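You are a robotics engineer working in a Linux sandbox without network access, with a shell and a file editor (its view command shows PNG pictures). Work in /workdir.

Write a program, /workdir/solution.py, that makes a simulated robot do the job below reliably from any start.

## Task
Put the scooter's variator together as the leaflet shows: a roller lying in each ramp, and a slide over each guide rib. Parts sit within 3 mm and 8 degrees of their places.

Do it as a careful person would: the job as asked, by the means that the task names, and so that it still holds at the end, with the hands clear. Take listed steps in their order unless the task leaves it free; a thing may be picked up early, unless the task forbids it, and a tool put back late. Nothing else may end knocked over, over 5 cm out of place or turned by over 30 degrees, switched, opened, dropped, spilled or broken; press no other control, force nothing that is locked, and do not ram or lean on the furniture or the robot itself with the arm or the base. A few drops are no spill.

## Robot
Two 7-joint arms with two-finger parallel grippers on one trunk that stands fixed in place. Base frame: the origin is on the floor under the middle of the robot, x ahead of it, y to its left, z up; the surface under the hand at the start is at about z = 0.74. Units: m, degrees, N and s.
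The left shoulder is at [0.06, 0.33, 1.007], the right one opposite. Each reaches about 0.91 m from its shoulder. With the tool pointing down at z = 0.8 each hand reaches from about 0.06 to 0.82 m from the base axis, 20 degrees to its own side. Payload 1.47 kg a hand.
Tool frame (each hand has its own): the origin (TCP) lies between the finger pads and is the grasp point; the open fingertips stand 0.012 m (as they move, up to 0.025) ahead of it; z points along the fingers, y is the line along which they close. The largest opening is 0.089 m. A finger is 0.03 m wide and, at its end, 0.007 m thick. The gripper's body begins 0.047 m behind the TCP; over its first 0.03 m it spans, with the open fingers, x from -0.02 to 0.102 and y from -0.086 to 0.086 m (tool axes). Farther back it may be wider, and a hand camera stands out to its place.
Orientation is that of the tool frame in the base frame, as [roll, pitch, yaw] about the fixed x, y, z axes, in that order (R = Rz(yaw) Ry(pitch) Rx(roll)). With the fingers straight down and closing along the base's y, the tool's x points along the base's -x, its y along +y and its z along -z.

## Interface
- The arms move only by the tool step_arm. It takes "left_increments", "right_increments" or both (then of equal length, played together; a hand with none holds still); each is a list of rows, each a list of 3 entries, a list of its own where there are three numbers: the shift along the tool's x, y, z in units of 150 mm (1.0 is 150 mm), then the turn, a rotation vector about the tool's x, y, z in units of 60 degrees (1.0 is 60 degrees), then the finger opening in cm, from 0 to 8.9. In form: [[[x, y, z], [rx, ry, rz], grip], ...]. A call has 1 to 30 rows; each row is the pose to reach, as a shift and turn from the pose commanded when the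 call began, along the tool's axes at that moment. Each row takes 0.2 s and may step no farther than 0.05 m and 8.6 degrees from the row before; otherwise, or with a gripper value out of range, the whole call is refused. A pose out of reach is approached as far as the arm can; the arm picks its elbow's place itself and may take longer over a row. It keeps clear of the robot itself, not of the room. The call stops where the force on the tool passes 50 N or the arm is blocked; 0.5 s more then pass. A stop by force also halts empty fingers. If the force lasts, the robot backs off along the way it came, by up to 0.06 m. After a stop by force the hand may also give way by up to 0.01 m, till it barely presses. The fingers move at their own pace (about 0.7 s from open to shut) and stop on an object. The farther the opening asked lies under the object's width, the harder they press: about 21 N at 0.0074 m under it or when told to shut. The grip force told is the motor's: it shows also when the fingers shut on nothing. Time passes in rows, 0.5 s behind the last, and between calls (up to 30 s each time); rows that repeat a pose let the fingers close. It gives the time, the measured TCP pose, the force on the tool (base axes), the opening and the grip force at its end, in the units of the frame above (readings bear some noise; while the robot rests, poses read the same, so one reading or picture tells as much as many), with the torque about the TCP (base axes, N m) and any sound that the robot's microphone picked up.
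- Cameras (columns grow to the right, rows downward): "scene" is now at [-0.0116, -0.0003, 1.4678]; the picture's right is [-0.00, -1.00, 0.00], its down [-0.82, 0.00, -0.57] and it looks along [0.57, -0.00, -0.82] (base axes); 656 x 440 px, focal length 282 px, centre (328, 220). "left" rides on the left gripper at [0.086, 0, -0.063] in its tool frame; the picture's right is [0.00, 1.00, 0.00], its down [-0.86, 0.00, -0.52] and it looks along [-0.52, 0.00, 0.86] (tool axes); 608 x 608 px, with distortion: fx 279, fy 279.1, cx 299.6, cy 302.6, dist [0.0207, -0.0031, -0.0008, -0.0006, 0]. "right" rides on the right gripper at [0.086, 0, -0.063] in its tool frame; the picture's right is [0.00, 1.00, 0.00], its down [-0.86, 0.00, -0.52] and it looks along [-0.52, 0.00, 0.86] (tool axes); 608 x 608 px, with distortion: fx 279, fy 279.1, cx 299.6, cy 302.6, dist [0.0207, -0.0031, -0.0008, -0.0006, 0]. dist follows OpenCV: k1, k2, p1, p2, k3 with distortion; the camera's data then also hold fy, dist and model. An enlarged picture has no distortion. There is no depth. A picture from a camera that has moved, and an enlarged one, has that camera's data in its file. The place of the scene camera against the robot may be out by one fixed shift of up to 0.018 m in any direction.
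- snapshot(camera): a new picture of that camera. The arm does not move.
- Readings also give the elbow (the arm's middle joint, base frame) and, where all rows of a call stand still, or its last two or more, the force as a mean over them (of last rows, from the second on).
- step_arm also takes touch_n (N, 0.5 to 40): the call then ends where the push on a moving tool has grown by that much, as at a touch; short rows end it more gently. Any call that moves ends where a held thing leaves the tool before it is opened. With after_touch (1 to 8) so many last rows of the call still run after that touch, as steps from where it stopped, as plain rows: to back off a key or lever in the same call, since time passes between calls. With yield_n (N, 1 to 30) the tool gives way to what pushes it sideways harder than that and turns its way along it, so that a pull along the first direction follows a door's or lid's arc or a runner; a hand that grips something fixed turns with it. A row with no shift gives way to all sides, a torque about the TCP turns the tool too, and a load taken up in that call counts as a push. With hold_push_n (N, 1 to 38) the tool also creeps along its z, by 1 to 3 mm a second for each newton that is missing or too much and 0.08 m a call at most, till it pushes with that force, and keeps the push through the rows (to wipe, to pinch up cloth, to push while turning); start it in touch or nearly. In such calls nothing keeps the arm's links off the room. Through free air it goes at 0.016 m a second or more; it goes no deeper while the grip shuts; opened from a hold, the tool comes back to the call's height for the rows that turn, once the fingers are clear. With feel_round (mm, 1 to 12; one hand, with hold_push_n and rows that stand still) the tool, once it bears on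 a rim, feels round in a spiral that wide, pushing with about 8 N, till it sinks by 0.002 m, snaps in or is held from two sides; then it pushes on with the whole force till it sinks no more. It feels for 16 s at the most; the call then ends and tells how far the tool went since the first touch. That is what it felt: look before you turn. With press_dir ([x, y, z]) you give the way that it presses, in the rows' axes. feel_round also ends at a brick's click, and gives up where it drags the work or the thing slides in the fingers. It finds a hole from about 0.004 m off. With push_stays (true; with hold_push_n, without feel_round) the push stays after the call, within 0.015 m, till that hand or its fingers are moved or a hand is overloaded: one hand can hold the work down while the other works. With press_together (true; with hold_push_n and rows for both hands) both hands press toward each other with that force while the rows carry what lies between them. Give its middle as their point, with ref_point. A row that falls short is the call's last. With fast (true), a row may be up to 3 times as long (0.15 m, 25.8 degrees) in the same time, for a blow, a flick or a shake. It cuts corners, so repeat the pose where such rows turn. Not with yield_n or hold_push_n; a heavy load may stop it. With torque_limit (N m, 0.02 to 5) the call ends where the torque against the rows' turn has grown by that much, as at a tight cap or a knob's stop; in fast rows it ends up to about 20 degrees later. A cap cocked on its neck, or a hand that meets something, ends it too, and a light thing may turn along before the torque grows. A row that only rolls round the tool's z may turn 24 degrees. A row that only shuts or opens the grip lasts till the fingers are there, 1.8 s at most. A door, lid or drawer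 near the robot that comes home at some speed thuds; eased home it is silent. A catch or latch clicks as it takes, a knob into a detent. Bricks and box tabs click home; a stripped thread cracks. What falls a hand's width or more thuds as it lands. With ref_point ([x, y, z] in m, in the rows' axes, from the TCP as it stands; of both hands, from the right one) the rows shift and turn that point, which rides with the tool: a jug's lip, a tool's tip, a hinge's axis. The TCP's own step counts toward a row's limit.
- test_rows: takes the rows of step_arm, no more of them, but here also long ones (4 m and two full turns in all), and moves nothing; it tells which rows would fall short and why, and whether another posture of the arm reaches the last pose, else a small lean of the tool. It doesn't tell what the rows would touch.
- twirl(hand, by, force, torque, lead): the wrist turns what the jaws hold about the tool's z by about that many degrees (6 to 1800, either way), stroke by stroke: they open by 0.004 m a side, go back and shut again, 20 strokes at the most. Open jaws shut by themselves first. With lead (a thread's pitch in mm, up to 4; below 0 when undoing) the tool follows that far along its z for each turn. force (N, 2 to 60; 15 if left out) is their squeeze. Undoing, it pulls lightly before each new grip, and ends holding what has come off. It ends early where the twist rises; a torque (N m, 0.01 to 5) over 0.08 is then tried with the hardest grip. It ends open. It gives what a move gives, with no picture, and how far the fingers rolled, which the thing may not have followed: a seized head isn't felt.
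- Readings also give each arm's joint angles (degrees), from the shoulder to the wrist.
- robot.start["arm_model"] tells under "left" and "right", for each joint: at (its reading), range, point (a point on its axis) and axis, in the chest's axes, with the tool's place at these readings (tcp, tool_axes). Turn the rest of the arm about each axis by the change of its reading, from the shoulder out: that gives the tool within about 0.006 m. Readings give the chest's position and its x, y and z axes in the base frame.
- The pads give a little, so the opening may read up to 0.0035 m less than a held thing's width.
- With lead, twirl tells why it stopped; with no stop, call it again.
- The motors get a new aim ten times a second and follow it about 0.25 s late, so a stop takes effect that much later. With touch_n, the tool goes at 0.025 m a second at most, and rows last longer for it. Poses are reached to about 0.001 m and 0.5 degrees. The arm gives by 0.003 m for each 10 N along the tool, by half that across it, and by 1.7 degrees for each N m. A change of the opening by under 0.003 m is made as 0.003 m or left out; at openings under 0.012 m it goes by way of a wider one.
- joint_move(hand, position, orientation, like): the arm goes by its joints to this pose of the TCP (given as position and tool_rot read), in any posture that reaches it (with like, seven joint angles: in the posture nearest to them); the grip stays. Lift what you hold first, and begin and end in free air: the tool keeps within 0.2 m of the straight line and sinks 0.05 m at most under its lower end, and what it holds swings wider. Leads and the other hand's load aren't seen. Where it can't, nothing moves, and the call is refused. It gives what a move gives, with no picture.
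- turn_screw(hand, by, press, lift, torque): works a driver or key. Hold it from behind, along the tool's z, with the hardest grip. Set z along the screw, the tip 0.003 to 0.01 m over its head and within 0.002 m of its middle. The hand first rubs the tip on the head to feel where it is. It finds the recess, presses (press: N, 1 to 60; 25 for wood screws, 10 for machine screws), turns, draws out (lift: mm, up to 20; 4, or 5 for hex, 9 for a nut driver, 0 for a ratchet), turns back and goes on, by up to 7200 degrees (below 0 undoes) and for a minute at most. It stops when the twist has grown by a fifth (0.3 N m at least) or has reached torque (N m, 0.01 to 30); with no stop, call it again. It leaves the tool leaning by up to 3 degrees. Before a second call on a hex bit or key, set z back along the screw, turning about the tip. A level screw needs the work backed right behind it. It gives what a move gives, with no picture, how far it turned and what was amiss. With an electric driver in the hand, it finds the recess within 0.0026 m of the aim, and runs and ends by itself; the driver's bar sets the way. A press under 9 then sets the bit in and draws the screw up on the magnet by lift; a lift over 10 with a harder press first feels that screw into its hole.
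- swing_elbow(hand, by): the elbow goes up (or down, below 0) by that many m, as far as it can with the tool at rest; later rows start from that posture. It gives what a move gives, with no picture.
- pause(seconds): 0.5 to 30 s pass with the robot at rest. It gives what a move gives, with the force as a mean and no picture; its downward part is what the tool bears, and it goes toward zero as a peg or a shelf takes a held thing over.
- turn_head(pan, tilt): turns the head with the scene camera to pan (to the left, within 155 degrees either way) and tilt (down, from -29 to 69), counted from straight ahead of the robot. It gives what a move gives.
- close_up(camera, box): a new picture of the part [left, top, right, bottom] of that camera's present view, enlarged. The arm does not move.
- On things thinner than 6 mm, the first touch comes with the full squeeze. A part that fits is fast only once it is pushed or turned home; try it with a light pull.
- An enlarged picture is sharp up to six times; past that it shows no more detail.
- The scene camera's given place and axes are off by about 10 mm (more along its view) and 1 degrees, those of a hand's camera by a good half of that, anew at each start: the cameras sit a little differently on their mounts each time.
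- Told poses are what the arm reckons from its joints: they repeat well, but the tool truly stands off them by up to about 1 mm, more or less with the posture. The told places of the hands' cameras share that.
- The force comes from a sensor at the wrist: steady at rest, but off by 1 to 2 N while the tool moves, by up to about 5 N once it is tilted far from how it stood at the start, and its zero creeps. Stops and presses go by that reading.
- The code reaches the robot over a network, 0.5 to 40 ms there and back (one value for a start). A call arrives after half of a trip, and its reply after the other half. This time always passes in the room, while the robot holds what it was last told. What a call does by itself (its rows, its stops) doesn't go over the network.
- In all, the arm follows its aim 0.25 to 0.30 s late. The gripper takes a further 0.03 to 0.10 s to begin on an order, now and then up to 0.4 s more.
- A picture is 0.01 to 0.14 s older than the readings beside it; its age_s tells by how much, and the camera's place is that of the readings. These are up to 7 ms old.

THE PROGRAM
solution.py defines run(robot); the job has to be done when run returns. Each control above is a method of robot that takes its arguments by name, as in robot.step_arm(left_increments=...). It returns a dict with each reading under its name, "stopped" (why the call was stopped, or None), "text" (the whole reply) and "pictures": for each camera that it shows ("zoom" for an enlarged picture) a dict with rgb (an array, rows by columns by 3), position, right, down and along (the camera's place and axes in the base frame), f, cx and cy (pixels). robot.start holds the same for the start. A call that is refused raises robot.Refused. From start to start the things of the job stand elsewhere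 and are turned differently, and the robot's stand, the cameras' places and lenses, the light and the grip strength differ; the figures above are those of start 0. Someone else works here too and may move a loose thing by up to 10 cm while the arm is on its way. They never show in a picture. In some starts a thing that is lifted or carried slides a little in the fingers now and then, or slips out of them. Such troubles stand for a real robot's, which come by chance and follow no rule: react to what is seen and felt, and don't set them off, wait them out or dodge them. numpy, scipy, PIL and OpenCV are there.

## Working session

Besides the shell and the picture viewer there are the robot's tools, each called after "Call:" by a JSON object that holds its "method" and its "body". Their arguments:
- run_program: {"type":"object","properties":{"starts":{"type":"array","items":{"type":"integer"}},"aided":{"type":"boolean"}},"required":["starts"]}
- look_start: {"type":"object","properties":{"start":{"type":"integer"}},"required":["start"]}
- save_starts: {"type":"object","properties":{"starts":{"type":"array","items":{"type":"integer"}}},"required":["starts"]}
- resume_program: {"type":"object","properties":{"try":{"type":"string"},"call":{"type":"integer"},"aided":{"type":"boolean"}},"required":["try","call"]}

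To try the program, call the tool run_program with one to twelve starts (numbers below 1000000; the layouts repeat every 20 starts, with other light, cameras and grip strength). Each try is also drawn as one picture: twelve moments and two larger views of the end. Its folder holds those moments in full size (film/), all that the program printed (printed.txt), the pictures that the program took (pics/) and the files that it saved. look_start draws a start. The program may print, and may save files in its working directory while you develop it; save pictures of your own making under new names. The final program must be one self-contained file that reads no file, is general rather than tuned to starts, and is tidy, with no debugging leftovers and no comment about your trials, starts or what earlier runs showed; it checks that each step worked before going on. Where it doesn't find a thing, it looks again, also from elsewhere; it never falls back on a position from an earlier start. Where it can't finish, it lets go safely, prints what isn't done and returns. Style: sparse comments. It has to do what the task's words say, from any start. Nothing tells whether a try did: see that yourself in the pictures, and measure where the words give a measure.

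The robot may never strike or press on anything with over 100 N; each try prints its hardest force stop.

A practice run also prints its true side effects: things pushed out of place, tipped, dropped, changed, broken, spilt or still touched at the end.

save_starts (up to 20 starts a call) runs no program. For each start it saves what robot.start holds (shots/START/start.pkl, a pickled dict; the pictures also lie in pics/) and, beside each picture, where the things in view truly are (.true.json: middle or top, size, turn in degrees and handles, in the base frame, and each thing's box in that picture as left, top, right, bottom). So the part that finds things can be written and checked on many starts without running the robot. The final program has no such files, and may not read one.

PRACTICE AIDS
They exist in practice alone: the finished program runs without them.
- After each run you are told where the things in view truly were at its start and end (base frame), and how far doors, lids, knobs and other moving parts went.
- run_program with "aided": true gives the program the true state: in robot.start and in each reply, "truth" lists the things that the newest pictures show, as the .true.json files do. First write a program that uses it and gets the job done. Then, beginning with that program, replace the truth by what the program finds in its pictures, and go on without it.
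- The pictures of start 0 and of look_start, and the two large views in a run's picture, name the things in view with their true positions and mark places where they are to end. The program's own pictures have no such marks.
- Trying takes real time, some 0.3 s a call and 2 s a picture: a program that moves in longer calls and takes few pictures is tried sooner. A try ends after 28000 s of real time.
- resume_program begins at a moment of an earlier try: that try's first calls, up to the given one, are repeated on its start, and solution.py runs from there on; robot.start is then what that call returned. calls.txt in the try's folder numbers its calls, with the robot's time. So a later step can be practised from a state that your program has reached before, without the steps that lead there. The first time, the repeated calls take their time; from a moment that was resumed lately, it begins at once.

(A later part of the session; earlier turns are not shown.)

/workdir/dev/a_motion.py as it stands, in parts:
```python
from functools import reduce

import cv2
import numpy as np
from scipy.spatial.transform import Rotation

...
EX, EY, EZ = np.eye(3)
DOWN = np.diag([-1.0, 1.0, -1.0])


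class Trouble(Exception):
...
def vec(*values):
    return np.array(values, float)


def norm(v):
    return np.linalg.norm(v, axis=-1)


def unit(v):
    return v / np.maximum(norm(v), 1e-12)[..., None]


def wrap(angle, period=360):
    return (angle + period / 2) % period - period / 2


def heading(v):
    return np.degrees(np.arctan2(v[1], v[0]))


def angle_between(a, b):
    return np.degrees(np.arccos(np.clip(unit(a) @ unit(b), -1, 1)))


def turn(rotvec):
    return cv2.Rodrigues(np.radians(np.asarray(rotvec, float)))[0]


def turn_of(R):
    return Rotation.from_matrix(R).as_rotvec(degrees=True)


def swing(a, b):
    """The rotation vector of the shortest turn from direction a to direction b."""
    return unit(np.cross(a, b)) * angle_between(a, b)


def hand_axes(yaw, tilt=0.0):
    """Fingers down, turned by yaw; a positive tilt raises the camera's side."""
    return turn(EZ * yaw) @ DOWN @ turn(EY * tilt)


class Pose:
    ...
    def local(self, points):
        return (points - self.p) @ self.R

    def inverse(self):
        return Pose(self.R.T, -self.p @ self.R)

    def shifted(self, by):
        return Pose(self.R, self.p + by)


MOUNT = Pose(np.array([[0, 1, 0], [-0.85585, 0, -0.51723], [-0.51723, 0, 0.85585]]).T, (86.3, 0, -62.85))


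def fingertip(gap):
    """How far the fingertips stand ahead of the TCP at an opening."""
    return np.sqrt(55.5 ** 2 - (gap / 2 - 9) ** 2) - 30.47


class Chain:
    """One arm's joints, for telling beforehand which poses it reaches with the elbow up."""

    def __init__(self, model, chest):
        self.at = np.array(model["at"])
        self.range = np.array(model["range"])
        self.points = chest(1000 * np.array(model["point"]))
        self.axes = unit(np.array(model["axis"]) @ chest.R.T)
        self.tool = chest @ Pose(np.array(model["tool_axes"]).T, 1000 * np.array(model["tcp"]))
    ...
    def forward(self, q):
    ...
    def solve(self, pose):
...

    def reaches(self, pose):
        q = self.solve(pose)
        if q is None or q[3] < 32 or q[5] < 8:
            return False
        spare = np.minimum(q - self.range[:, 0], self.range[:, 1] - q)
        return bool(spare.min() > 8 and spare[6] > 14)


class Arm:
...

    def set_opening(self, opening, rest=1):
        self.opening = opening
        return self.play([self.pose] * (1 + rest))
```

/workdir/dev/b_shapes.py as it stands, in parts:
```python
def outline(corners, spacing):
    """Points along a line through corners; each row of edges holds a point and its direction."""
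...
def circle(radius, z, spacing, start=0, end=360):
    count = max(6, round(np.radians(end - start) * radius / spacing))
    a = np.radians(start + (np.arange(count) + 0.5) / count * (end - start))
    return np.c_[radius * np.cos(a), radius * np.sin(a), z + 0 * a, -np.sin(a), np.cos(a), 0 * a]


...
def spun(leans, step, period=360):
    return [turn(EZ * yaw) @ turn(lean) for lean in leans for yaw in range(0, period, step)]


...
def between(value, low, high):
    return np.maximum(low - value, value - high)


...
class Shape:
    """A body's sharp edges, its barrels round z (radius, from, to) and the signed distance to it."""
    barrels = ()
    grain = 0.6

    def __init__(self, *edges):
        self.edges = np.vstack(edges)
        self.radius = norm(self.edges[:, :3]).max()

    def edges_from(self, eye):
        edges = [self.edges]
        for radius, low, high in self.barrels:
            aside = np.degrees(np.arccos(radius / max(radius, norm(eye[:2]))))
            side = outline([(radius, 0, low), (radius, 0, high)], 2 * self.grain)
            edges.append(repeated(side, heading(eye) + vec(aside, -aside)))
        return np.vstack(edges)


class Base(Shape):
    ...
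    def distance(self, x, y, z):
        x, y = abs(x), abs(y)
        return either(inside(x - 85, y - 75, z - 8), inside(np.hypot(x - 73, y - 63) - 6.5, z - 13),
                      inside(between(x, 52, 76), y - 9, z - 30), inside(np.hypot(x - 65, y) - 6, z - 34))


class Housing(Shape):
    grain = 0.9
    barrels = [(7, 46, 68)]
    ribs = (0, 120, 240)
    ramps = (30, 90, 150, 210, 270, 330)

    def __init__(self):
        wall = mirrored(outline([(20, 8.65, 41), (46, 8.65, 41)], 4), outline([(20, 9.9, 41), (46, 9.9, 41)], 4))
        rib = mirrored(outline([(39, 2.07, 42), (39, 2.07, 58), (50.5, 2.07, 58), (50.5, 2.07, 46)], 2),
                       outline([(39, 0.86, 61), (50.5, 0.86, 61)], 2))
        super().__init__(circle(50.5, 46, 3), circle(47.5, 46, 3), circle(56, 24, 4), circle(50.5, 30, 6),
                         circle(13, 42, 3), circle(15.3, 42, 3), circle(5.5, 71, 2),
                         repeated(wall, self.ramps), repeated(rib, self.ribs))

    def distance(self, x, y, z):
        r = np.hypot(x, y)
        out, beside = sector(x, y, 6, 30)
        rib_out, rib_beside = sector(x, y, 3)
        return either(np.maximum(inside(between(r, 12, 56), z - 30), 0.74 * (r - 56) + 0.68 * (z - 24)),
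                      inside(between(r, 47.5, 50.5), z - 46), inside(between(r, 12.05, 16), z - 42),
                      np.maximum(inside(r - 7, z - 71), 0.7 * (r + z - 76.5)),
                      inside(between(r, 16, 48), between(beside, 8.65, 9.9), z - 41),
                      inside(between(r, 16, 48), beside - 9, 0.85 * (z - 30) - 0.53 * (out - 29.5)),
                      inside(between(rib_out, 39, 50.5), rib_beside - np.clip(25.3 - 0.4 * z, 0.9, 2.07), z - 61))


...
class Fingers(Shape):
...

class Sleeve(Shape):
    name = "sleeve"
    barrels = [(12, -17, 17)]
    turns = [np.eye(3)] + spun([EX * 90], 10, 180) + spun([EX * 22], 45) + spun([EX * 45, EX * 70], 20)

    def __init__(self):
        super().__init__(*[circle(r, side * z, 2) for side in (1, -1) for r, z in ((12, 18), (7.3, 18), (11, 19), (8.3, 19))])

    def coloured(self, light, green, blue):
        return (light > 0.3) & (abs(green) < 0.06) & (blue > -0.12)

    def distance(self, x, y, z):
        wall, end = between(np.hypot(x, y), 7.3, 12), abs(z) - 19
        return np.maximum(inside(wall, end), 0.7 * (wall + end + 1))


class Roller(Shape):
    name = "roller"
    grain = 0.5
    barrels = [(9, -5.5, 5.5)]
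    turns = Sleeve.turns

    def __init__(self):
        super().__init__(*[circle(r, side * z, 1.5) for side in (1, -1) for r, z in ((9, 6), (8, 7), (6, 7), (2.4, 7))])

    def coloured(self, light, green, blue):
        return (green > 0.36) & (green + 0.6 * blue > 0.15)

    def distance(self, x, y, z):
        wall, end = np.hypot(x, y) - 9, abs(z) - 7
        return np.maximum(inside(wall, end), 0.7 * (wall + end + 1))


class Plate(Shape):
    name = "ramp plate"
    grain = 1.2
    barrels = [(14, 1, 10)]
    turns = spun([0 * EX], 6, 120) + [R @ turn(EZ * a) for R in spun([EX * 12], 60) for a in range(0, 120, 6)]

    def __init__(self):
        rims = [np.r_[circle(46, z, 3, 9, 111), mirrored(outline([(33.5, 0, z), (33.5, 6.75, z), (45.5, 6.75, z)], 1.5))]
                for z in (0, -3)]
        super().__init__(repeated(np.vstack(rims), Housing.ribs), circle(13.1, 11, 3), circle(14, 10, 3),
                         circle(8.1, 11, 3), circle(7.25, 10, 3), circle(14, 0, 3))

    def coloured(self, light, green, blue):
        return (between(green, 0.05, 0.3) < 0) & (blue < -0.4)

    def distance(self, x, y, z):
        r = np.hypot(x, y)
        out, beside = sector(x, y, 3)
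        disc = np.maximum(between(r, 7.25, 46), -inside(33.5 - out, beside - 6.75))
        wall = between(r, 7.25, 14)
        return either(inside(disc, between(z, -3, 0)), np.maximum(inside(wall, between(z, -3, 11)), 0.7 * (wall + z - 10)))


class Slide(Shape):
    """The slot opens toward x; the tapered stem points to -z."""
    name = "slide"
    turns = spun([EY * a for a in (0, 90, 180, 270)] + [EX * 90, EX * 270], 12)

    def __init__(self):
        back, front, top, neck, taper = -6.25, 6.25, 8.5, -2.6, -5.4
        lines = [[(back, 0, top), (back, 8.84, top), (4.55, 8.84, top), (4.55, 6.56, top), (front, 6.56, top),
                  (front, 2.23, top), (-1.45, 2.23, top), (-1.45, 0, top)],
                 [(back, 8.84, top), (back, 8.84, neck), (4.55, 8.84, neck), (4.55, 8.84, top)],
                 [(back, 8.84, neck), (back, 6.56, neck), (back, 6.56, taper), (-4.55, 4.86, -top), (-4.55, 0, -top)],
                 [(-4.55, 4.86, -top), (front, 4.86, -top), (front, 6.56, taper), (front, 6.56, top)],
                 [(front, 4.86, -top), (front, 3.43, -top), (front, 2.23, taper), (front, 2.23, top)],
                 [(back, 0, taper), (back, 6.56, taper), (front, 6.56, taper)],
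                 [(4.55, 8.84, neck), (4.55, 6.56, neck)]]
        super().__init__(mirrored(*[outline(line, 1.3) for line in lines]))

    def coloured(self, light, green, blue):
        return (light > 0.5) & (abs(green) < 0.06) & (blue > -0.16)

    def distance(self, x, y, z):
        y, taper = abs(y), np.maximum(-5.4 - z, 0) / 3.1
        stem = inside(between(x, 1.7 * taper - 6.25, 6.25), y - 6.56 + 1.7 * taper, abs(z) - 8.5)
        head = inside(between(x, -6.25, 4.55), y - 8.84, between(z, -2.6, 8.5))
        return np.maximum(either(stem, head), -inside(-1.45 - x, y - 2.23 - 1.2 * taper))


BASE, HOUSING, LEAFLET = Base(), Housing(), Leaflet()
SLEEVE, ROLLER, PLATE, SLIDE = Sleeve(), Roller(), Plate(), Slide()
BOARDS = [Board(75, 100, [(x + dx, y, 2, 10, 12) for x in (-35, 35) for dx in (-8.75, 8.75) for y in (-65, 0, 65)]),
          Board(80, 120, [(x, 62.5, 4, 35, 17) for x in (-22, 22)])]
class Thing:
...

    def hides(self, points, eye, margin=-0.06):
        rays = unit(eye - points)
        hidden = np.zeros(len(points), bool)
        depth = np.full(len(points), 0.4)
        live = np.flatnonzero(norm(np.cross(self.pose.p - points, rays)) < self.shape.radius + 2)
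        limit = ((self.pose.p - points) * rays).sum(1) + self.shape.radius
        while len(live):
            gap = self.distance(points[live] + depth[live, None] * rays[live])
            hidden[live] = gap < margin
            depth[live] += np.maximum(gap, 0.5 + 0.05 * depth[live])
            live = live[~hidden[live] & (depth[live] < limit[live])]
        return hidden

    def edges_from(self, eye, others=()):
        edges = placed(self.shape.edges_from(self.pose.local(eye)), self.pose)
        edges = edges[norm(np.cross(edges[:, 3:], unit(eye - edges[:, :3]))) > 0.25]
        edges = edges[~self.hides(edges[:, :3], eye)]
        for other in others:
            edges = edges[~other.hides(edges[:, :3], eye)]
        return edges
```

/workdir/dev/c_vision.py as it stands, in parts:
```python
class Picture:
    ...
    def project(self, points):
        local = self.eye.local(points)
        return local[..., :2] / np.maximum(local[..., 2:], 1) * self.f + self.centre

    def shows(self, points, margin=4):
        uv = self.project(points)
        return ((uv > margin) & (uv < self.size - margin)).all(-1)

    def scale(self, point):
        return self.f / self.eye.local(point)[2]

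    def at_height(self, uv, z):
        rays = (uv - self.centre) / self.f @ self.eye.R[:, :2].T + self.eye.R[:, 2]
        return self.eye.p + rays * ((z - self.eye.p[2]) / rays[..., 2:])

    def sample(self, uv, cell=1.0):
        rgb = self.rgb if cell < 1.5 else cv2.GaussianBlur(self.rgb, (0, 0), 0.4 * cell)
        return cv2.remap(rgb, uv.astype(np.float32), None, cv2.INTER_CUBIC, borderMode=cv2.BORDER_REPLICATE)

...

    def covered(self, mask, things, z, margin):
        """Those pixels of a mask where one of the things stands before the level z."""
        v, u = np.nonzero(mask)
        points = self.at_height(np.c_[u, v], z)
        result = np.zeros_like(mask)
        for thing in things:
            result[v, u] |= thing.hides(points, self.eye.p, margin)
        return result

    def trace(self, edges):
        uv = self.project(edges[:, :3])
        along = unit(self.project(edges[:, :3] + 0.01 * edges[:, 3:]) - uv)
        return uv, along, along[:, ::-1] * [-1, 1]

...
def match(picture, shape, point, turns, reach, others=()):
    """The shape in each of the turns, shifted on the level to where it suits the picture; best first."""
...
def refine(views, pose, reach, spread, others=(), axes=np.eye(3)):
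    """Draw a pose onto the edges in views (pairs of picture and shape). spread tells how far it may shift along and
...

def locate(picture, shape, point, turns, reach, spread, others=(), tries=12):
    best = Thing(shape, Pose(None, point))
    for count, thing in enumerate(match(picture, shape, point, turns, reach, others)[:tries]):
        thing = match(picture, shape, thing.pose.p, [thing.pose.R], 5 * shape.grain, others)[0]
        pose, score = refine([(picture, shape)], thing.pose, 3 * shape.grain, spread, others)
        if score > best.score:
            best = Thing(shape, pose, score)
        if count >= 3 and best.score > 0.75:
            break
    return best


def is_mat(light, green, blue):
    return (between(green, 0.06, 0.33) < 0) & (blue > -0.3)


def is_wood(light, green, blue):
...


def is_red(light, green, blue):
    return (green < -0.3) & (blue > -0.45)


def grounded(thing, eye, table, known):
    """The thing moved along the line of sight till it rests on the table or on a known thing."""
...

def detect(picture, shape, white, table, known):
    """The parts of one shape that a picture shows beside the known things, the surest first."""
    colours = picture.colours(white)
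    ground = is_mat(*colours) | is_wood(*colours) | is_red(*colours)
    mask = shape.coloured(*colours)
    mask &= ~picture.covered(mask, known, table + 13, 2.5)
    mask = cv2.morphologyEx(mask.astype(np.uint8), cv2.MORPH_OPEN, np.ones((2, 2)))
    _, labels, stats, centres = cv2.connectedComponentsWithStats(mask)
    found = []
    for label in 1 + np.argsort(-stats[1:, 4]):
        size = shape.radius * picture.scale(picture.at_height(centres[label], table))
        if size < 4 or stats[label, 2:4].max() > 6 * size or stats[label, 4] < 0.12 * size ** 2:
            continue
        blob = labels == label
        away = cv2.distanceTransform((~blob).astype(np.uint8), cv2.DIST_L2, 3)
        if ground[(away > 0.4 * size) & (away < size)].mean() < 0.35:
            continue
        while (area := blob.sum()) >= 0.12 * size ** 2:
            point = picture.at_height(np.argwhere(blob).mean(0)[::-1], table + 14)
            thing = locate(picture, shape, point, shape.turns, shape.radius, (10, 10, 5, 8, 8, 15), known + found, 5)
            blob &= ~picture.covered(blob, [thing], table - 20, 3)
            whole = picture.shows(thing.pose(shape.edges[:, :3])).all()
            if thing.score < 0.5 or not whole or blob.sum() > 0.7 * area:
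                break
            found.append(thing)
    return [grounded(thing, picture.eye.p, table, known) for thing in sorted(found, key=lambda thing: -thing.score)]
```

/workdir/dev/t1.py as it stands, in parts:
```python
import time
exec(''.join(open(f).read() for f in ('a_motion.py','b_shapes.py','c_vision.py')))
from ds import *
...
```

View /workdir/runs/007_start15/film.png

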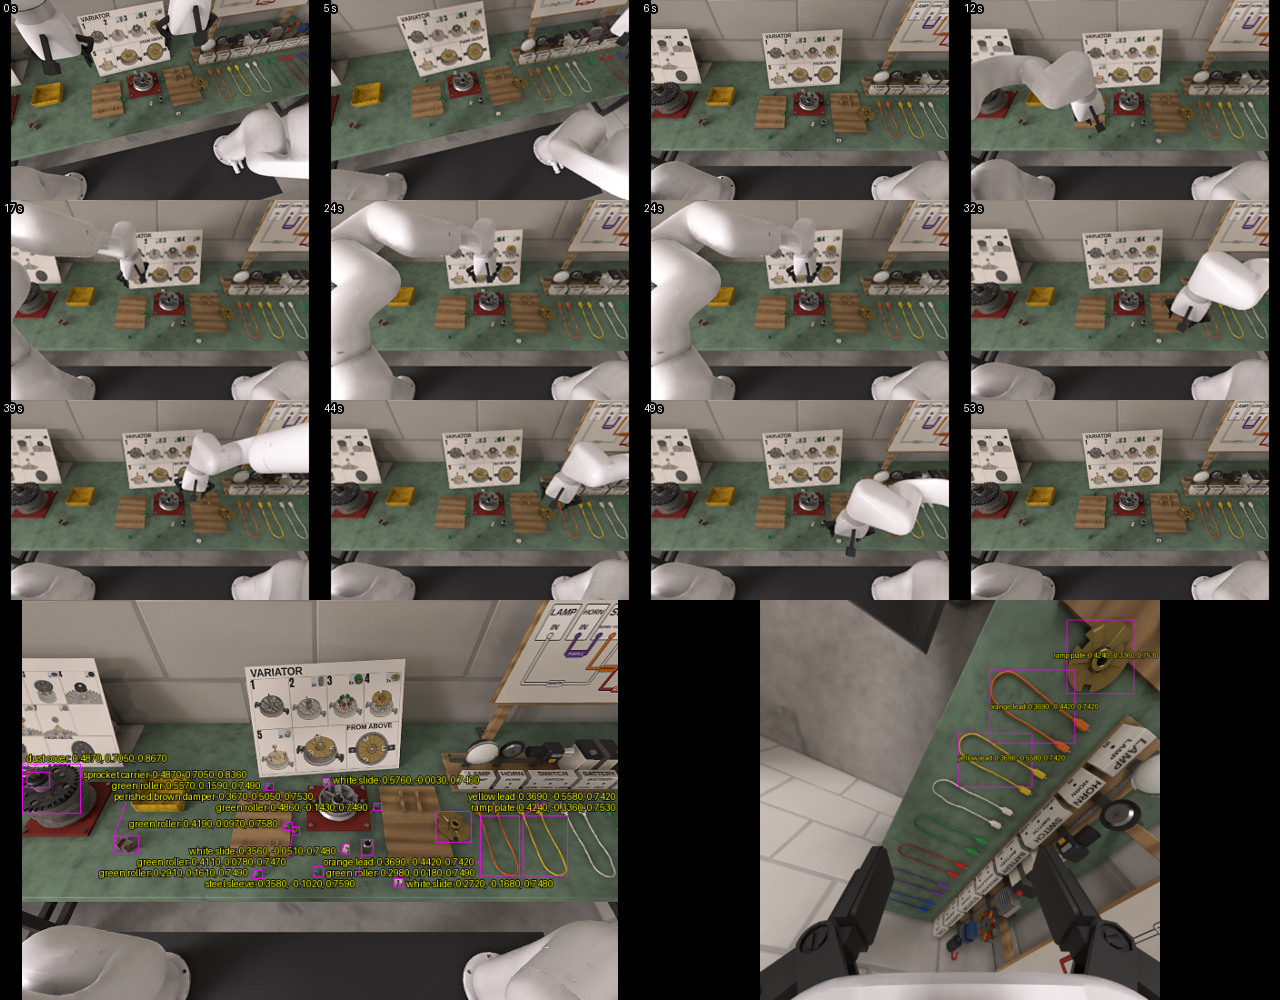

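```bash
cd /workdir/dev && python3 - <<'E'
s=open('a_motion.py').read()
s=s[:s.index("class Chain:")].rstrip()+"\n"
s=s.replace("from functools import reduce\n","import heapq\nfrom collections import namedtuple\nfrom functools import lru_cache, reduce\n").replace("from scipy.spatial","from scipy import ndimage\nfrom scipy.spatial")
s=s.replace('''DOWN = np.diag([-1.0, 1.0, -1.0])
''','''DOWN = np.diag([-1.0, 1.0, -1.0])
NEVER = float("inf")
''')
s=s.replace('''    return unit(np.cross(a, b)) * angle_between(a, b)''','''    return unit(np.cross(a, b) + 1e-9 * EX) * angle_between(a, b)''')
s=s.replace('''        return Pose(self.R, self.p + by)
''','''        return Pose(self.R, self.p + by)

    def near(self, other, distance, angle):
        return norm(other.p - self.p) < distance and norm(turn_of(other.R @ self.R.T)) < angle

    def toward(self, other, share):
        return Pose(turn(share * turn_of(other.R @ self.R.T)) @ self.R, self.p + share * (other.p - self.p))
''')
open('a_base.py','w').write(s)

s=open('b_shapes.py').read()
s=s.replace('''class Sleeve(Shape):''','''def flat_grips(axis, width, corners, seats):
    """The two grips along an axis, on faces that span these corners."""
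    patch = outline(corners + corners[:1], 2)[:, :3]
    return [Grip(side * axis, width, patch, seats) for side in (1, -1)]


def round_grips(width, low, high, seats):
    return [Grip(axis, width, np.linspace(low * EZ, high * EZ, 19), seats) for axis in AROUND]


# A part lists its grips, the turns that leave it the same, and its rests: which of its directions may point up on
# the table, with the number of quarter turns from there to the way it goes in.
Grip = namedtuple("Grip", "axis width patch seats")
AROUND = [R[:, 0] for R in spun([0 * EZ], 15)]
ROUND = [R.T for R in spun([0 * EX], 15)] + spun([180 * EX], 15)


class Sleeve(Shape):''')
s=s.replace('''spun([EX * 45, EX * 70], 20)
''','''spun([EX * 45, EX * 70], 20)
    grips, bite = round_grips(24, -18, 18, True), 8
    symmetries = ROUND
    rests = [(EZ, 0), (-EZ, 0)] + [(up, 1) for up in AROUND]
    seats = [Pose(None, (0, 0, 28))]
    lowest_tip, hover = 44, 95
''').replace('''    turns = Sleeve.turns
''','''    turns = Sleeve.turns
    grips, bite = flat_grips(EZ, 14, list(circle(7.5, 0, 3)[:, :3]), True) + round_grips(18, -6, 6, False), 7
    symmetries = ROUND
    rests = [(EZ, 1), (-EZ, 1)] + [(up, 0) for up in AROUND]
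    seats = [Pose(turn(EZ * a)) @ Pose(turn(EX * 90), (25.5, 0, 39)) for a in Housing.ramps]
    lowest_tip, hover = 49, 58
''').replace('''for a in range(0, 120, 6)]
''','''for a in range(0, 120, 6)]
    grips, bite = round_grips(28, 3, 10, True), 5
    symmetries = spun([0 * EZ], 120)
    rests = [(EZ, 0)]
    seats = [Pose(None, (0, 0, 51))]
    lowest_tip, hover = 50, 80
''').replace('''[EX * 90, EX * 270], 12)
''','''[EX * 90, EX * 270], 12)
    grips = (flat_grips(EY, 17.7, [(-6.2, 0, -2.6), (4.5, 0, -2.6), (4.5, 0, 8.5), (-6.2, 0, 8.5)], True)
             + flat_grips(EX, 12.5, [(0, -6.5, -5.4), (0, 6.5, -5.4), (0, 6.5, 8.5), (0, -6.5, 8.5)], False)
             + flat_grips(EZ, 17, [(-4.5, -4.8, 0), (6.2, -4.8, 0), (6.2, 4.8, 0), (-4.5, 4.8, 0)], False))
    bite = 6.5
    symmetries = [np.eye(3)]
    rests = [(EZ, 0), (EX, 1), (-EX, 1), (EY, 1), (-EY, 1), (-EZ, 2)]
    seats = [Pose(turn(EZ * a)) @ Pose(None, (40.15, 0, 53.6)) for a in Housing.ribs]
    lowest_tip, hover = 52.5, 75
''')
s=s.replace("SLEEVE, ROLLER, PLATE, SLIDE = Sleeve(), Roller(), Plate(), Slide()","ORDER = SLEEVE, ROLLER, PLATE, SLIDE = Sleeve(), Roller(), Plate(), Slide()")
s=s.replace("ROUND = [R.T for R in spun([0 * EX], 15)] + spun([180 * EX], 15)","ROUND = spun([0 * EX, 180 * EX], 15)")
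s=s.replace('''    def hides(self, points, eye''','''    def levelled(self):
        """The part set square where it nearly rests on a face; a round one gets a level x axis."""
        R = self.pose.R
        if self.shape.symmetries is ROUND:
            R = turn(EZ * (heading(R[:, 2]) + 90)) @ turn(EX * angle_between(R[:, 2], EZ))
        lean = min((swing(R @ up, EZ) for up, _ in self.shape.rests), key=norm)
        return Thing(self.shape, Pose(turn(lean) @ R if norm(lean) < 4 else R, self.pose.p), self.score)

    def sits_at(self, pose, distance, angle):
        return any(self.pose.near(pose @ Pose(R), distance, angle + 7.5 * (self.shape.symmetries is ROUND))
                   and angle_between(self.pose.R[:, 2], pose.R @ R[:, 2]) < angle for R in self.shape.symmetries)

    def hides(self, points, eye''')
open('b_shapes.py','w').write(s)

s=open('c_vision.py').read()
a=s.index("    def covered(");b=s.index("    def trace(")
s=s[:a]+'''    def covered(self, things, z, margin):
        """The pixels where one of the things stands before the level z."""
        rows, columns = self.rgb.shape[:2]
        points = self.at_height(np.mgrid[1:columns + 1:3, 1:rows + 1:3].T, z)
        mask = np.any([thing.hides(points.reshape(-1, 3), self.eye.p, margin) for thing in things], axis=0)
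        return mask.reshape(points.shape[:2]).repeat(3, 0).repeat(3, 1)[:rows, :columns]

    def marks(self, mask, points):
        u, v = np.moveaxis(np.clip(np.round(self.project(points)), 0, self.size - 1).astype(int), -1, 0)
        return mask[v, u] & self.shows(points, 0)

'''+s[b:]
s=s.replace('''def locate(picture, shape, point, turns, reach, spread, others=(), tries=12):''','''def locate(picture, shape, point, turns, reach, spread, others=(), tries=12, axes=np.eye(3)):''').replace("3 * shape.grain, spread, others)","3 * shape.grain, spread, others, axes)")
s=s[:s.index("def detect(")]+'''def detect(picture, shapes, white, table, known):
    """The parts that a picture shows on the bench beside the known things, the surest first."""
    colours = picture.colours(white)
    ground = is_mat(*colours) | is_wood(*colours) | is_red(*colours) | PLATE.coloured(*colours)
    free = ~picture.covered(known, table + 14, 2.5)
    found = []
    for shape in shapes:
        mask = shape.coloured(*colours)
        blobs = cv2.morphologyEx((mask & free).astype(np.uint8), cv2.MORPH_OPEN, np.ones((2, 2)))
        _, labels, stats, centres = cv2.connectedComponentsWithStats(blobs)
        for label in range(1, len(stats)):
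            middle = picture.at_height(centres[label], table + 14)
            size = shape.radius * picture.scale(middle)
            if size < 4 or stats[label, 2:4].max() > 6 * size or stats[label, 4] < 0.12 * size ** 2:
                continue
            if picture.marks(ground, middle + circle(1.6 * shape.radius, 0, 4)[:, :3]).mean() < 0.35:
                continue
            blob = np.argwhere(labels == label)[:, ::-1]
            while len(blob) >= 0.12 * size ** 2:
                thing = locate(picture, shape, picture.at_height(blob.mean(0), table + 14), shape.turns,
                               shape.radius, (10, 10, 5, 8, 8, 15), known + found, 5)
                own = thing.hides(picture.at_height(blob, table - 20), picture.eye.p, 3)
                body = thing.pose(shape.edges[:, :3])
                thing.score *= min(1, picture.marks(mask, thing.pose(0.8 * shape.edges[:, :3])).mean() / shape.fill)
                if thing.score < 0.5 or own.mean() < 0.3 or not picture.shows(body).all():
                    break
                found.append(thing)
                blob = blob[~own]
    found.sort(key=lambda thing: -thing.score)
    return [grounded(thing.levelled(), picture.eye.p, table, known) for thing in found]
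'''
open('c_vision.py','w').write(s)
s=open('b_shapes.py').read()
s=s.replace("    grain = 0.6\n","    grain = 0.6\n    fill = 0.55\n",1).replace('''    name = "sleeve"
''','''    name = "sleeve"
    fill = 0.1
''')
open('b_shapes.py','w').write(s)
old=open('a_motion.py').read()
chain=old[old.index("class Chain:"):old.index("    def reaches(")]
open('d_arm.py','w').write('\n\n'+chain+'''    def posture(self, pose):
        q = self.solve(pose)
        if q is None or q[3] < 32 or q[5] < 8:
            return None
        spare = np.minimum(q - self.range[:, 0], self.range[:, 1] - q)
        return q if spare.min() > 8 and spare[6] > 14 else None

    def balls(self, q):
        elbow, wrist = self.forward(q)[1][3:5]
        return np.c_[np.linspace(wrist, elbow, 4), np.full(4, 70)]


@lru_cache
def hand_balls(opening):
    """The hand as points with radii, in the tool's axes."""
    half, tip = opening / 2, fingertip(opening)
    rim = [(-15, 0, -41), (-15, 0, -2.2), (-12.8, 0, 0), (12.8, 0, 0), (15, 0, -2.2), (15, 0, -41)]
    rim = np.r_[rim, outline(rim, 3)[:, :3], outline([(0, 0, -2), (0, 0, -41)], 4)[:, :3]]
    bracket = outline([(-8.5, 0, -41), (-8.5, 0, -13), (-4, 0, -8.5), (4, 0, -8.5), (8.5, 0, -13), (8.5, 0, -41)], 3)
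    finger = np.r_[rim - EZ + 0.01 * EY, rim + 7 * EY, bracket[:, :3] + 13.7 * EY] + [0, half, tip]
    side = np.r_[np.c_[finger, np.zeros(len(finger))],
                 [(0, half + 14, tip - 50, 17), (0, half + 28, tip - 61, 18), (0, min(half + 41, 74), -50, 18),
                  (0, 30, -72, 30), (0, 22, -105, 41), (0, 15, -140, 48)]]
    return np.r_[side, side * [1, -1, 1, 1], [(0, 0, -70, 27), (0, 0, -175, 52), (0, 0, -215, 58), (0, 0, -250, 64),
                                              (97, 0, -82, 30), (60, 0, -100, 26)]]


class Camera:
    def __init__(self, robot, name):
        self.robot, self.name = robot, name
        self.full = Picture(robot.start["pictures"][name])
        self.correction = Pose()
        self.white = vec(190, 175, 155)

    def snapshot(self):
        self.full = Picture(self.robot.snapshot(camera=self.name)["pictures"][self.name], self.correction)
        return self.full

    def enlarge(self, pixels):
        size = self.full.size
        low, high = np.clip([pixels.min(0), pixels.max(0)], 0, size)
        span = size * np.clip(((high - low) / size).max(), 1 / 6, 0.9)
        corner = np.clip((low + high - span) / 2, 0, size - span)
        box = [round(v) for v in np.r_[corner, corner + span]]
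        return Picture(self.robot.close_up(camera=self.name, box=box)["pictures"]["zoom"], self.correction)

    def look(self, point, radius):
        return self.enlarge(self.full.project(point + radius * np.r_[np.eye(3), -np.eye(3)] @ self.full.eye.R.T))

    def mosaic(self, points):
        """One sharp picture of a wide area, joined from enlarged ones."""
        pixels = np.clip(self.full.project(points), 0, self.full.size)
        low, span = pixels.min(0), np.ptp(pixels, axis=0)
        cell = span / (3, 2)
        tiles = [self.enlarge(low + [at * cell - 2, (at + 1) * cell + 2]) for at in np.array(list(np.ndindex(3, 2)))]
        zoom = tiles[0].f / self.full.f
        size, centre = (span * zoom).astype(int), (self.full.centre - low) * zoom
        rgb = np.zeros((size[1], size[0], 3), np.float32)
        for tile in tiles:
            ratio = tiles[0].f / tile.f
            cv2.warpAffine(tile.rgb, np.c_[ratio * np.eye(2), centre - ratio * tile.centre], tuple(size), rgb,
                           borderMode=cv2.BORDER_TRANSPARENT)
        whole = tiles[0]
        whole.rgb, whole.size, whole.centre = rgb, size, centre
        return whole


class Arm:
    """pose is where the tool was last seen to be, aim where it was last sent."""

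    def __init__(self, robot, name, side):
        self.robot, self.name, self.side = robot, name, side
        start = robot.start
        chest = Pose(np.array(start["chest axes"]).T, 1000 * np.array(start["chest position"]))
        self.chain = Chain(start["arm_model"][name], chest)
        self.parking = Pose(hand_axes(60 * side), self.chain.shoulder + vec(230, 230 * side, 55))
        self.read(start)
        self.aim, self.sightings, self.opening = self.pose, 0, 89
        self.camera = Camera(robot, name)
        self.told_mount = self.pose.inverse() @ self.camera.full.told
        self.set_mount(MOUNT)
        self.held = self.grip = None

    def set_mount(self, mount):
        self.mount = mount
        self.camera.correction = self.told_mount.inverse() @ mount

    def read(self, reply):
        R = Rotation.from_euler("xyz", reply[self.name + "_tool_rot"], degrees=True).as_matrix()
        self.pose = Pose(R, 1000 * np.array(reply[self.name + "_position"]))
        self.joints = np.array(reply[self.name + "_joint angles"])
        self.gap = 1000 * reply[self.name + "_finger_gap"]
        return reply["stopped"]

    def look(self, point, radius):
        self.camera.full.eye = self.pose @ self.mount
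        picture = self.camera.look(point, radius)
        self.pose = picture.told @ self.told_mount.inverse()
        self.sightings += 1
        self.aim = self.aim.toward(self.pose, max(0.12, 1 / (1 + self.sightings)))
        return picture

    def fingers(self):
        return Thing(Fingers(max(self.gap, self.grip.width if self.held else 0)), self.pose)

    def play(self, poses, **options):
        """Run through poses and come to rest; gives the reason of a stop."""
        poses = poses + poses[-1:] * 2
        while poses:
            rows = []
            for pose in poses[:30]:
                step = self.aim.inverse() @ pose
                rotvec = turn_of(step.R)
                if norm(rotvec) > 170:
                    break
                rows.append([(step.p / 150).tolist(), (rotvec / 60).tolist(), float(self.opening) / 10])
            stopped = self.read(self.robot.step_arm(**{self.name + "_increments": rows}, **options))
            self.aim, poses = poses[len(rows) - 1], poses[len(rows):]
            if stopped or not (poses or self.pose.near(self.aim, 3, 2)):
                self.aim, self.sightings = self.pose, 0
                return stopped or "the hand fell short"
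        return None

    def line(self, start, end, stride):
        """Poses along a straight line; the roll goes the way round that the wrist's range allows."""
        lean = swing(start.R[:, 2], end.R[:, 2])
        roll = turn_of((turn(lean) @ start.R).T @ end.R)[2]
        first, last = self.chain.solve(start), self.chain.solve(end)
        if first is not None and last is not None:
            wrist = (last[6] - first[6]) * np.sign(self.chain.axes[6] @ self.chain.tool.R[:, 2])
            roll = wrist + wrap(roll - wrist)
        count = int(max(1, np.ceil(norm(end.p - start.p) / stride), np.ceil(np.hypot(norm(lean), roll) / 8.2)))
        return [Pose(turn(lean * t) @ start.R @ turn(EZ * roll * t), start.p + t * (end.p - start.p))
                for t in np.arange(1, count + 1) / count]

    def path(self, route, stride):
        return [pose for start, end in zip([self.aim] + route, route) for pose in self.line(start, end, stride)]

    def move(self, *route, stride=30):
        stopped = self.play(self.path(list(route), stride))
        if stopped:
            raise Trouble(f"the {self.name} arm was stopped: {stopped}")

    def feel(self, pose, force):
        """Go slowly till the pose is reached or something is touched; gives the distance that is left."""
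        self.play(self.path([pose], 3), touch_n=force)
        return norm(self.aim.p - pose.p)

    def set_opening(self, opening):
        self.opening = opening
        self.play([self.aim] * 2)

    def straighten(self):
        """Bring the elbow back up, where it has drifted."""
        q = self.chain.posture(self.aim)
        if q is not None and abs(self.joints[2]) > 20:
            angles = Rotation.from_matrix(self.aim.R).as_euler("xyz", degrees=True)
            try:
                self.read(self.robot.joint_move(hand=self.name, position=(self.aim.p / 1000).tolist(),
                                                orientation=angles.tolist(), like=q.tolist()))
            except self.robot.Refused:
                return
            self.aim, self.sightings = self.pose, 0

    def calibrate(self):
        """Find where the hand's camera truly sits from the look of the fingers."""
        views = []
        for opening, radius in ((18, 40), (70, 78)):
            self.set_opening(opening)
            self.play([self.aim])
            picture = self.look(self.pose(10 * EZ), radius)
            picture.eye = MOUNT
            views.append((picture, Fingers(self.gap)))
        guesses = [match(*views[0], depth * EZ, [np.eye(3)], 16)[0] for depth in range(-21, 22, 3)]
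        guesses = [match(*views[0], guess.pose.p, [np.eye(3)], 3)[0] for guess in guesses]
        fits = []
        for guess in sorted(guesses, key=lambda thing: -thing.score)[:4]:
            pose, _ = refine(views[:1], guess.pose, 1.5, (9, 9, 9, 0.05, 0.05, 0.05))
            fits.append(refine(views, pose, 1, (5, 5, 5, 1, 1, 1)))
        pose, score = max(fits, key=lambda fit: fit[1])
        if score > 0.55:
            self.set_mount(pose.inverse() @ MOUNT)
        self.opening = 89
        return score > 0.55
''')
E
cat > e_plan.py <<'E'


class Bench:
    """What stands where on the bench."""
    CELL = 6

    def __init__(self, housing):
        self.centre = housing
        self.table = housing.p[2]
        self.housing = Thing(HOUSING, housing)
        self.fixtures, self.loose, self.seated = [], [], {}
        self.corner = housing.p - vec(330, 720, 0)
        self.clutter = np.full((1, 1, 1), 999.0)
        self.spots = np.zeros((0, 3))

    def known(self):
        parts = [Thing(shape, self.housing.pose @ pose) for (shape, _), pose in self.seated.items()]
        return [self.housing] + parts + self.fixtures

    def free_seats(self, shape):
        return {k: self.housing.pose @ seat for k, seat in enumerate(shape.seats) if (shape, k) not in self.seated}

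    def wanted(self):
        return [shape for shape in (ROLLER, SLIDE, PLATE, SLEEVE) if self.free_seats(shape)]

    def note(self, thing):
        """Enter a part that was seen, as seated or as loose."""
        self.loose = [other for other in self.loose if other.shape is not thing.shape
                      or norm(other.pose.p - thing.pose.p) > thing.shape.radius]
        for k, seat in enumerate(thing.shape.seats):
            if thing.sits_at(self.housing.pose @ seat, 2.2, 7):
                self.seated[thing.shape, k] = self.housing.pose.inverse() @ thing.pose
                return
        self.loose.append(thing)

    def room(self, points, without=None):
        """The distance from each point to the nearest thing that stands on the table."""
        room = ndimage.map_coordinates(self.clutter, ((points - self.corner) / self.CELL).T, order=1, mode="nearest")
        for thing in self.known() + self.loose:
            near = norm(points - thing.pose.p) < thing.shape.radius + 85
            if thing is not without and near.any():
                room[near] = np.minimum(room[near], thing.distance(points[near]))
        return room

    def clearance(self, balls, pose=Pose()):
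        points = pose(balls[:, :3])
        return (np.minimum(self.room(points), points[:, 2] - self.table) - balls[:, 3]).min()

    def find_fixtures(self, picture):
        """Find the leaflet, the base and the boards; gives the colour of the leaflet's paper."""
        middle = self.centre.p
        leaflet = max((locate(picture, LEAFLET, middle + (150, y, 2), LEAFLET.turns, 100, (20, 20, 0.5, 0.3, 2, 5), tries=4)
                       for y in (-120, 0, 120)), key=lambda thing: thing.score)
        paper = picture.project(leaflet.pose(np.mgrid[20:280:10, -190:190:10, :1].T[0]))
        white = np.percentile(picture.sample(paper), 70, axis=(0, 1))
        level = (0.1, 0.05, 0.05, 5)
        base = locate(picture, BASE, middle, spun([0 * EZ], 3, 180), 3, (0.3, 0.3) + level, [self.housing], 2)
        self.fixtures = [leaflet, Thing(BASE, Pose(base.pose.R, middle))]
        grid = middle + np.mgrid[-280:280:4, -520:520:4, :1].T[0]
        wood = picture.marks(is_wood(*picture.colours(white)), grid + 9 * EZ)
        labels, count = ndimage.label(ndimage.binary_opening(wood, np.ones((7, 7))))
        for area in (grid[labels == label + 1] for label in range(count)):
            if len(area) > 750:
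                board = max((locate(picture, shape, area.mean(0), spun([0 * EZ], 3), 40, (9, 9) + level, tries=4)
                             for shape in BOARDS), key=lambda thing: thing.score)
                self.fixtures += [board] * bool(board.score > 0.5)
        return white

    def map_clutter(self, picture, white):
        """Whatever is neither mat nor known counts as standing as high as the picture allows."""
        mat = is_mat(*picture.colours(white))
        strange = ~mat & ~picture.covered(self.known() + self.loose, self.table, 9)
        strange = ndimage.binary_opening(strange, np.ones((3, 3)))
        grid = self.corner + self.CELL * np.moveaxis(np.indices((125, 240, 45), np.float32), 0, -1)
        on_mat = picture.marks(ndimage.binary_erosion(mat, iterations=2), grid[:, :, 0])
        blocked = np.logical_and.accumulate(picture.marks(strange, grid), axis=2)
        blocked &= np.logical_or.accumulate(on_mat, axis=0)[..., None]
        self.clutter = self.CELL * (ndimage.distance_transform_edt(~blocked) - 0.5)
        inland = np.cumsum(on_mat, axis=0) > 70 / self.CELL
        self.spots = grid[::3, ::3, 0][(on_mat & inland)[::3, ::3]]

    def free_spots(self, arms, without=None):
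        """Roomy places on the mat that both arms reach, each with a cost."""
        spots = self.spots
        for arm in arms:
            spots = spots[between(norm((spots - arm.chain.shoulder)[:, :2]), 290, 690) < 0]
        costs = (2500 / np.clip(self.room(spots + 5 * EZ, without), 1, 70) ** 2).tolist()
        chosen = []
        for cost, spot in sorted(zip(costs, spots), key=lambda pair: pair[0]):
            if cost < 6 and len(chosen) < 6 and all(norm(spot - other) > 50 for _, other in chosen):
                chosen.append((cost - min(costs), spot))
        return chosen


# An option is a generator that yields its costs one by one and returns its plan.
def best_of(options):
    heap, paid = [(0.0, k, option) for k, option in enumerate(options)], 0.0
    while heap:
        cost, k, option = heapq.heappop(heap)
        if cost > paid:
            yield cost - paid
            paid = cost
        try:
            cost += next(option)
        except StopIteration as end:
            return end.value
        if cost < NEVER:
            heapq.heappush(heap, (cost, k, option))
    yield NEVER


def decide(options, what):
    search = best_of(options)
    try:
        while next(search) < NEVER:
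            pass
    except StopIteration as end:
        return end.value
    raise Trouble(f"found no way to {what}")


def lean_cost(up):
    """The cost of the hand's lean, from the upward direction in the tool's axes."""
    tilt = np.degrees(np.arctan2(up[0], -up[2]))
    if not -33 < tilt < 78 or abs(up[1]) > 0.55:
        return NEVER
    return abs(tilt) / (40 if tilt > 0 else 25) + 8 * up[1] ** 2


def tightness(clearance, least):
    return max(0.0, 12 * (least / clearance) ** 2 - 0.4) if clearance > least else NEVER


def approach(pose):
    """The most upward direction along the faces of the fingers."""
    return unit(EZ - pose.R[2, 1] * pose.R[:, 1])


Way = namedtuple("Way", "cost R seat")
Pick = namedtuple("Pick", "arm tool opening grip")
Put = namedtuple("Put", "tool hover seat")


class Planner:
    """Chooses how to take one part and where to let go of it: at its seat, or on the mat for a better grip."""
    REGRIP = 14

    def __init__(self, bench, arms, shape, part=None):
        self.bench, self.arms, self.shape, self.part = bench, arms, shape, part
        self.seats = list(bench.free_seats(shape).values())
        self.spots = bench.free_spots(arms, part)

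    def ways_down(self, R, grip):
        """The turns in which a part that has the turn R in the hand can be put down."""
        ways = [Way(self.REGRIP * (1 + quarters) + lean_cost(R @ up), turn(swing(up, EZ)), None)
                for up, quarters in self.shape.rests]
        if grip.seats:
            for same in self.shape.symmetries:
                cost = lean_cost(R @ self.shape.seats[0].R[2].dot(same))
                ways += [Way(cost, seat.R @ same, seat) for seat in self.seats if cost < NEVER]
        return [way for way in ways if way.cost < NEVER]

    def reach(self, arm, tool, start):
        q = arm.chain.posture(tool)
        yield NEVER if q is None else abs(q[6] - start[6]) / 300 + max(0, 45 - q[3]) / 10
        above = arm.chain.posture(tool.shifted(80 * EZ))
        yield NEVER if above is None or self.bench.clearance(arm.chain.balls(q)) < 0 else 0
        return q

    def puts(self, arm, grip, held, ways, origin, start):
        shape, table = self.shape, self.bench.table
        balls = hand_balls(grip.width + 4)

        def at(cost, tool, rise, seat):
            yield cost + norm((tool.p - origin)[:2]) / (100 if seat else 400)
            yield tightness(self.bench.clearance(balls, tool), 0.4)
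            yield from self.reach(arm, tool, start)
            return Put(tool, tool.shifted(rise * EZ), seat)

        def by(way):
            yield way.cost
            tool = Pose(way.R) @ held.inverse()
            tips = tool(balls[balls[:, 3] == 0, :3])[:, 2].min()
            if way.seat:
                height = self.bench.housing.pose.local(way.seat.p)[2]
                drop = max(0, shape.lowest_tip - height - tips)
                yield drop / 4 if drop < {SLEEVE: 22, ROLLER: 15}.get(shape, 1) else NEVER
                rise = max(8, shape.hover - height - drop)
                return (yield from best_of(
                    at(out / 6, tool.shifted(way.seat(out * EX) + drop * EZ), rise, way.seat)
                    for out in ((0.5, 2, 3.5, 5) if shape is ROLLER else (0,))))
            height = -(shape.edges[:, :3] @ way.R[2]).min()
            drop = max(0, 2 - height - tips)
            yield drop * (1 + drop / 4)
            return (yield from best_of(at(cost, Pose(R, (*spot[:2], table + height + drop)) @ tool, 25, None)
                                       for cost, spot in self.spots for R in spun([0 * EZ], 20)))

        return map(by, ways)

    def picks(self, active, failed):
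        part, bench = self.part, self.bench

        def with_opening(arm, grip, tool, opening, ways, q):
            yield tightness(bench.clearance(hand_balls(opening), tool), 0.8)
            yield 5 * sum(tool.near(other, 7, 20) for other in failed)
            yield from best_of(self.puts(arm, grip, tool.inverse() @ part.pose, ways, tool.p, q))
            return Pick(arm, tool, opening, grip)

        def with_offset(arm, grip, R, aside, bite, ways, q):
            patch = grip.patch @ R
            tip = fingertip(grip.width)
            origin = vec(patch[:, 0].mean() + aside, 0, patch[:, 2].min() + bite + 1 - tip)
            x, _, z = (patch - origin).T
            depth = np.minimum(14 - abs(x), tip - 1 - z).max()
            yield (aside / 10) ** 2 + 0.25 * (self.shape.bite - depth) ** 2 if depth > 2.7 else NEVER
            tool = part.pose @ Pose(R, R @ origin)
            opening = max((grip.width + spare for spare in (12, 8, 5)),
                          key=lambda opening: min(5, bench.clearance(hand_balls(opening), tool)))
            return (yield from with_opening(arm, grip, tool, opening, ways, q))

        def with_turn(arm, grip, R):
            yield lean_cost(part.pose.R[2] @ R) + (arm is not active)
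            ways = self.ways_down(R.T, grip)
            least = min((way.cost for way in ways), default=NEVER)
            yield least
            q = yield from self.reach(arm, part.pose @ Pose(R, -25 * R[:, 2]), arm.joints)
            ways = [way._replace(cost=way.cost - least) for way in ways]
            return (yield from best_of(with_offset(arm, grip, R, aside, self.shape.bite + more, ways, q)
                                       for aside in range(-12, 13, 3) for more in (3, 0, -1.2, -2.4, -3.6)))

        return [with_turn(arm, grip, turn(swing(EY, grip.axis)) @ turn(EY * a))
                for arm in self.arms for grip in self.shape.grips for a in range(0, 360, 15)]


def viewpoints(bench, arm, point, extra, seen_from=()):
    """Options for poses from which an arm's camera looks at a point."""
    def option(yaw, tilt, distance):
        R = hand_axes(yaw, tilt)
        tool = Pose(R, point - R @ MOUNT(distance * EZ))
        eye = tool(MOUNT.p)
        yield extra + abs(tilt - 5) / 30 + (distance - 210) / 60 + 3 * sum(norm(eye - other) < 130 for other in seen_from)
        q = arm.chain.posture(tool)
        yield NEVER if q is None else abs(q[6] - arm.joints[6]) / 200 + max(0, 50 - q[3]) / 10
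        around = point + circle(12, 5, 8)[:, :3]
        yield 6 * np.any([thing.hides(around, eye) for thing in bench.known()], axis=0).mean()
        yield NEVER if min(bench.clearance(hand_balls(89), tool), bench.clearance(arm.chain.balls(q))) < 22 else 0
        return arm, tool

    return [option(yaw, tilt, distance)
            for yaw in range(0, 360, 20) for tilt in (-20, 0, 15, 30, 50) for distance in (210, 250, 300)]
E
cat > f_task.py <<'E'


class Fitter:
    def __init__(self, robot):
        self.robot = robot
        self.arms = [Arm(robot, "left", 1), Arm(robot, "right", -1)]
        self.scene = Camera(robot, "scene")
        self.active = self.bench = None
        self.failed = []

    # Moving

    def travel(self, arm, goal):
        """Go up, across and down to a pose, as low as clears everything; the other arm makes room first."""
        if self.active is not arm:
            self.park()
        self.active = arm
        bench, balls = self.bench, hand_balls(round(max(arm.opening, arm.gap)))
        if arm.held:
            points = arm.held.pose(arm.held.shape.edges[::3, :3])
            balls = np.r_[balls, np.c_[points, np.zeros(len(points))]]

        def raised(pose, height):
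            lowest = (pose(balls[:, :3])[:, 2] - balls[:, 3]).min()
            return pose.shifted(EZ * max(0, bench.table + height - lowest))

        def option(height, way):
            yield height / 60 + way
            start, end = raised(arm.aim, height), raised(goal, height)
            hub = vec(400, 60 * arm.side, max(start.p[2], end.p[2]))
            between_ends = ([], [Pose(end.R, start.p)], [Pose(start.R, end.p)], [Pose(start.R, hub), Pose(end.R, hub)],
                            [Pose(turn(swing(pose.R[:, 2], -EZ)) @ pose.R, hub) for pose in (start, end)])[way]
            route = [start] + [raised(pose, height) for pose in between_ends] + [end]
            poses = [pose for a, b in zip(route, route[1:]) for pose in arm.line(a, b, 8)]
            yield 3 * tightness(min(bench.clearance(balls, pose) for pose in poses), 2.5)
            postures = [arm.chain.posture(pose) for pose in poses[::3]]
            yield 3 * sum(q is None for q in postures)
            yield 20 * any(q is not None and bench.clearance(arm.chain.balls(q)) < 0 for q in postures)
            return route

        route = []
        if not Pose(goal.R, (*goal.p[:2], arm.aim.p[2])).near(arm.aim, 4, 5):
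            route = decide((option(height, way) for height in (40, 62, 85, 130, 200) for way in range(5)), "get there")
        arm.move(*route, goal)

    def park(self):
        if self.active:
            self.active.opening = 89
            self.travel(self.active, self.active.parking)
            self.active.straighten()
            self.active = None

    def go_look(self, point, arms=None, seen_from=()):
        options = [option for arm in arms or self.arms
                   for option in viewpoints(self.bench, arm, point, norm(point - arm.chain.shoulder) / 100
                                            + (arm is not self.active), seen_from)]
        arm, tool = decide(options, "look there")
        arm.opening = 89
        self.travel(arm, tool)
        return arm

    # Finding

    def find_housing(self):
        """The housing as the scene camera sees it, found by its red base."""
        grid = np.mgrid[150:1000:3, -700:700:3, 748:749].T[0]
        for pan, tilt in ((0, 54), (25, 50), (-25, 50)):
            self.robot.turn_head(pan=pan, tilt=tilt)
            wide = self.scene.snapshot()
            red = ndimage.binary_opening(wide.marks(is_red(*wide.colours(self.scene.white)), grid), np.ones((3, 3)))
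            labels, count = ndimage.label(ndimage.binary_closing(red, np.ones((19, 19))))
            areas = [grid[labels == label + 1] for label in range(count)]
            middles = [(area.min(0) + area.max(0)) / 2 for area in areas if len(area) > 500]
            for middle in sorted(middles, key=lambda point: abs(point[1])):
                picture = self.scene.look(middle + 20 * EZ, 105)
                housing = max((locate(picture, HOUSING, middle + dz * EZ, HOUSING.turns, 70, (30, 30, 30, 5, 5, 5), tries=4)
                               for dz in (-25, -5, 15, 35)), key=lambda thing: thing.score)
                if housing.score > 0.55:
                    return wide, housing.pose
        raise Trouble("the housing is not to be seen")

    def set_bench(self, wide, seen, point, yaw):
        """Stand the housing level at a point, and correct the scene camera to agree with that."""
        self.bench = Bench(Pose(turn(EZ * yaw), point))
        self.scene.correction = wide.told.inverse() @ self.bench.centre @ seen.inverse() @ wide.told
        wide.eye = wide.told @ self.scene.correction
        self.scene.white = self.bench.find_fixtures(wide)
        self.bench.map_clutter(wide, self.scene.white)

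    def measure_housing(self, arm):
        """The housing as a hand sees it. As it stands level and is grey, it also trues that camera's lean and colours."""
        centre, eyes = self.bench.centre, []
        for _ in range(3):
            self.go_look(centre(40 * EZ), [arm], eyes)
            picture = arm.look(centre(40 * EZ), 100)
            housing = max((locate(picture, HOUSING, centre(dz * EZ), HOUSING.turns, 50, (20, 20, 20, 5, 5, 5), tries=4)
                           for dz in (-12, 0, 12)), key=lambda thing: thing.score)
            lean = swing(housing.pose.R[:, 2], EZ)
            if housing.score > 0.65 and norm(lean) < 2:
                pivot = arm.pose(15 * EZ)
                fix = Pose(turn(lean), pivot) @ Pose(None, -pivot)
                arm.set_mount(arm.pose.inverse() @ fix @ picture.eye)
                grey = np.median(picture.sample(picture.project(housing.pose(circle(49, 46, 2)[:, :3]))[None])[0], axis=0)
                arm.camera.white = grey * 170 / grey[1]
                return fix @ housing.pose
            eyes.append(picture.eye.p)
        raise Trouble(f"the {arm.name} hand's camera does not find the housing")

    def prepare(self):
        for arm in self.arms:
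            arm.move(arm.parking)
            arm.straighten()
        wide, seen = self.find_housing()
        yaw = heading(seen.R[:, 0])
        self.set_bench(wide, seen, wide.at_height(wide.project(seen.p), 740), yaw)
        poses = []
        for arm in self.arms:
            for y in (170, 300, 60):
                self.travel(arm, Pose(hand_axes(30 * arm.side), (380, y * arm.side, self.bench.table + 190)))
                if arm.calibrate():
                    break
            else:
                raise Trouble(f"the {arm.name} hand's camera does not find its fingers")
            poses.append(self.measure_housing(arm))
        yaw += np.mean([wrap(heading(pose.R[:, 0]) - yaw, 120) for pose in poses])
        self.set_bench(wide, seen, np.mean([pose.p for pose in poses], axis=0), yaw)

    def survey(self):
        """Look over the whole bench with the scene camera."""
        bench = self.bench
        self.park()
        wide = self.scene.snapshot()
        bench.find_fixtures(wide)
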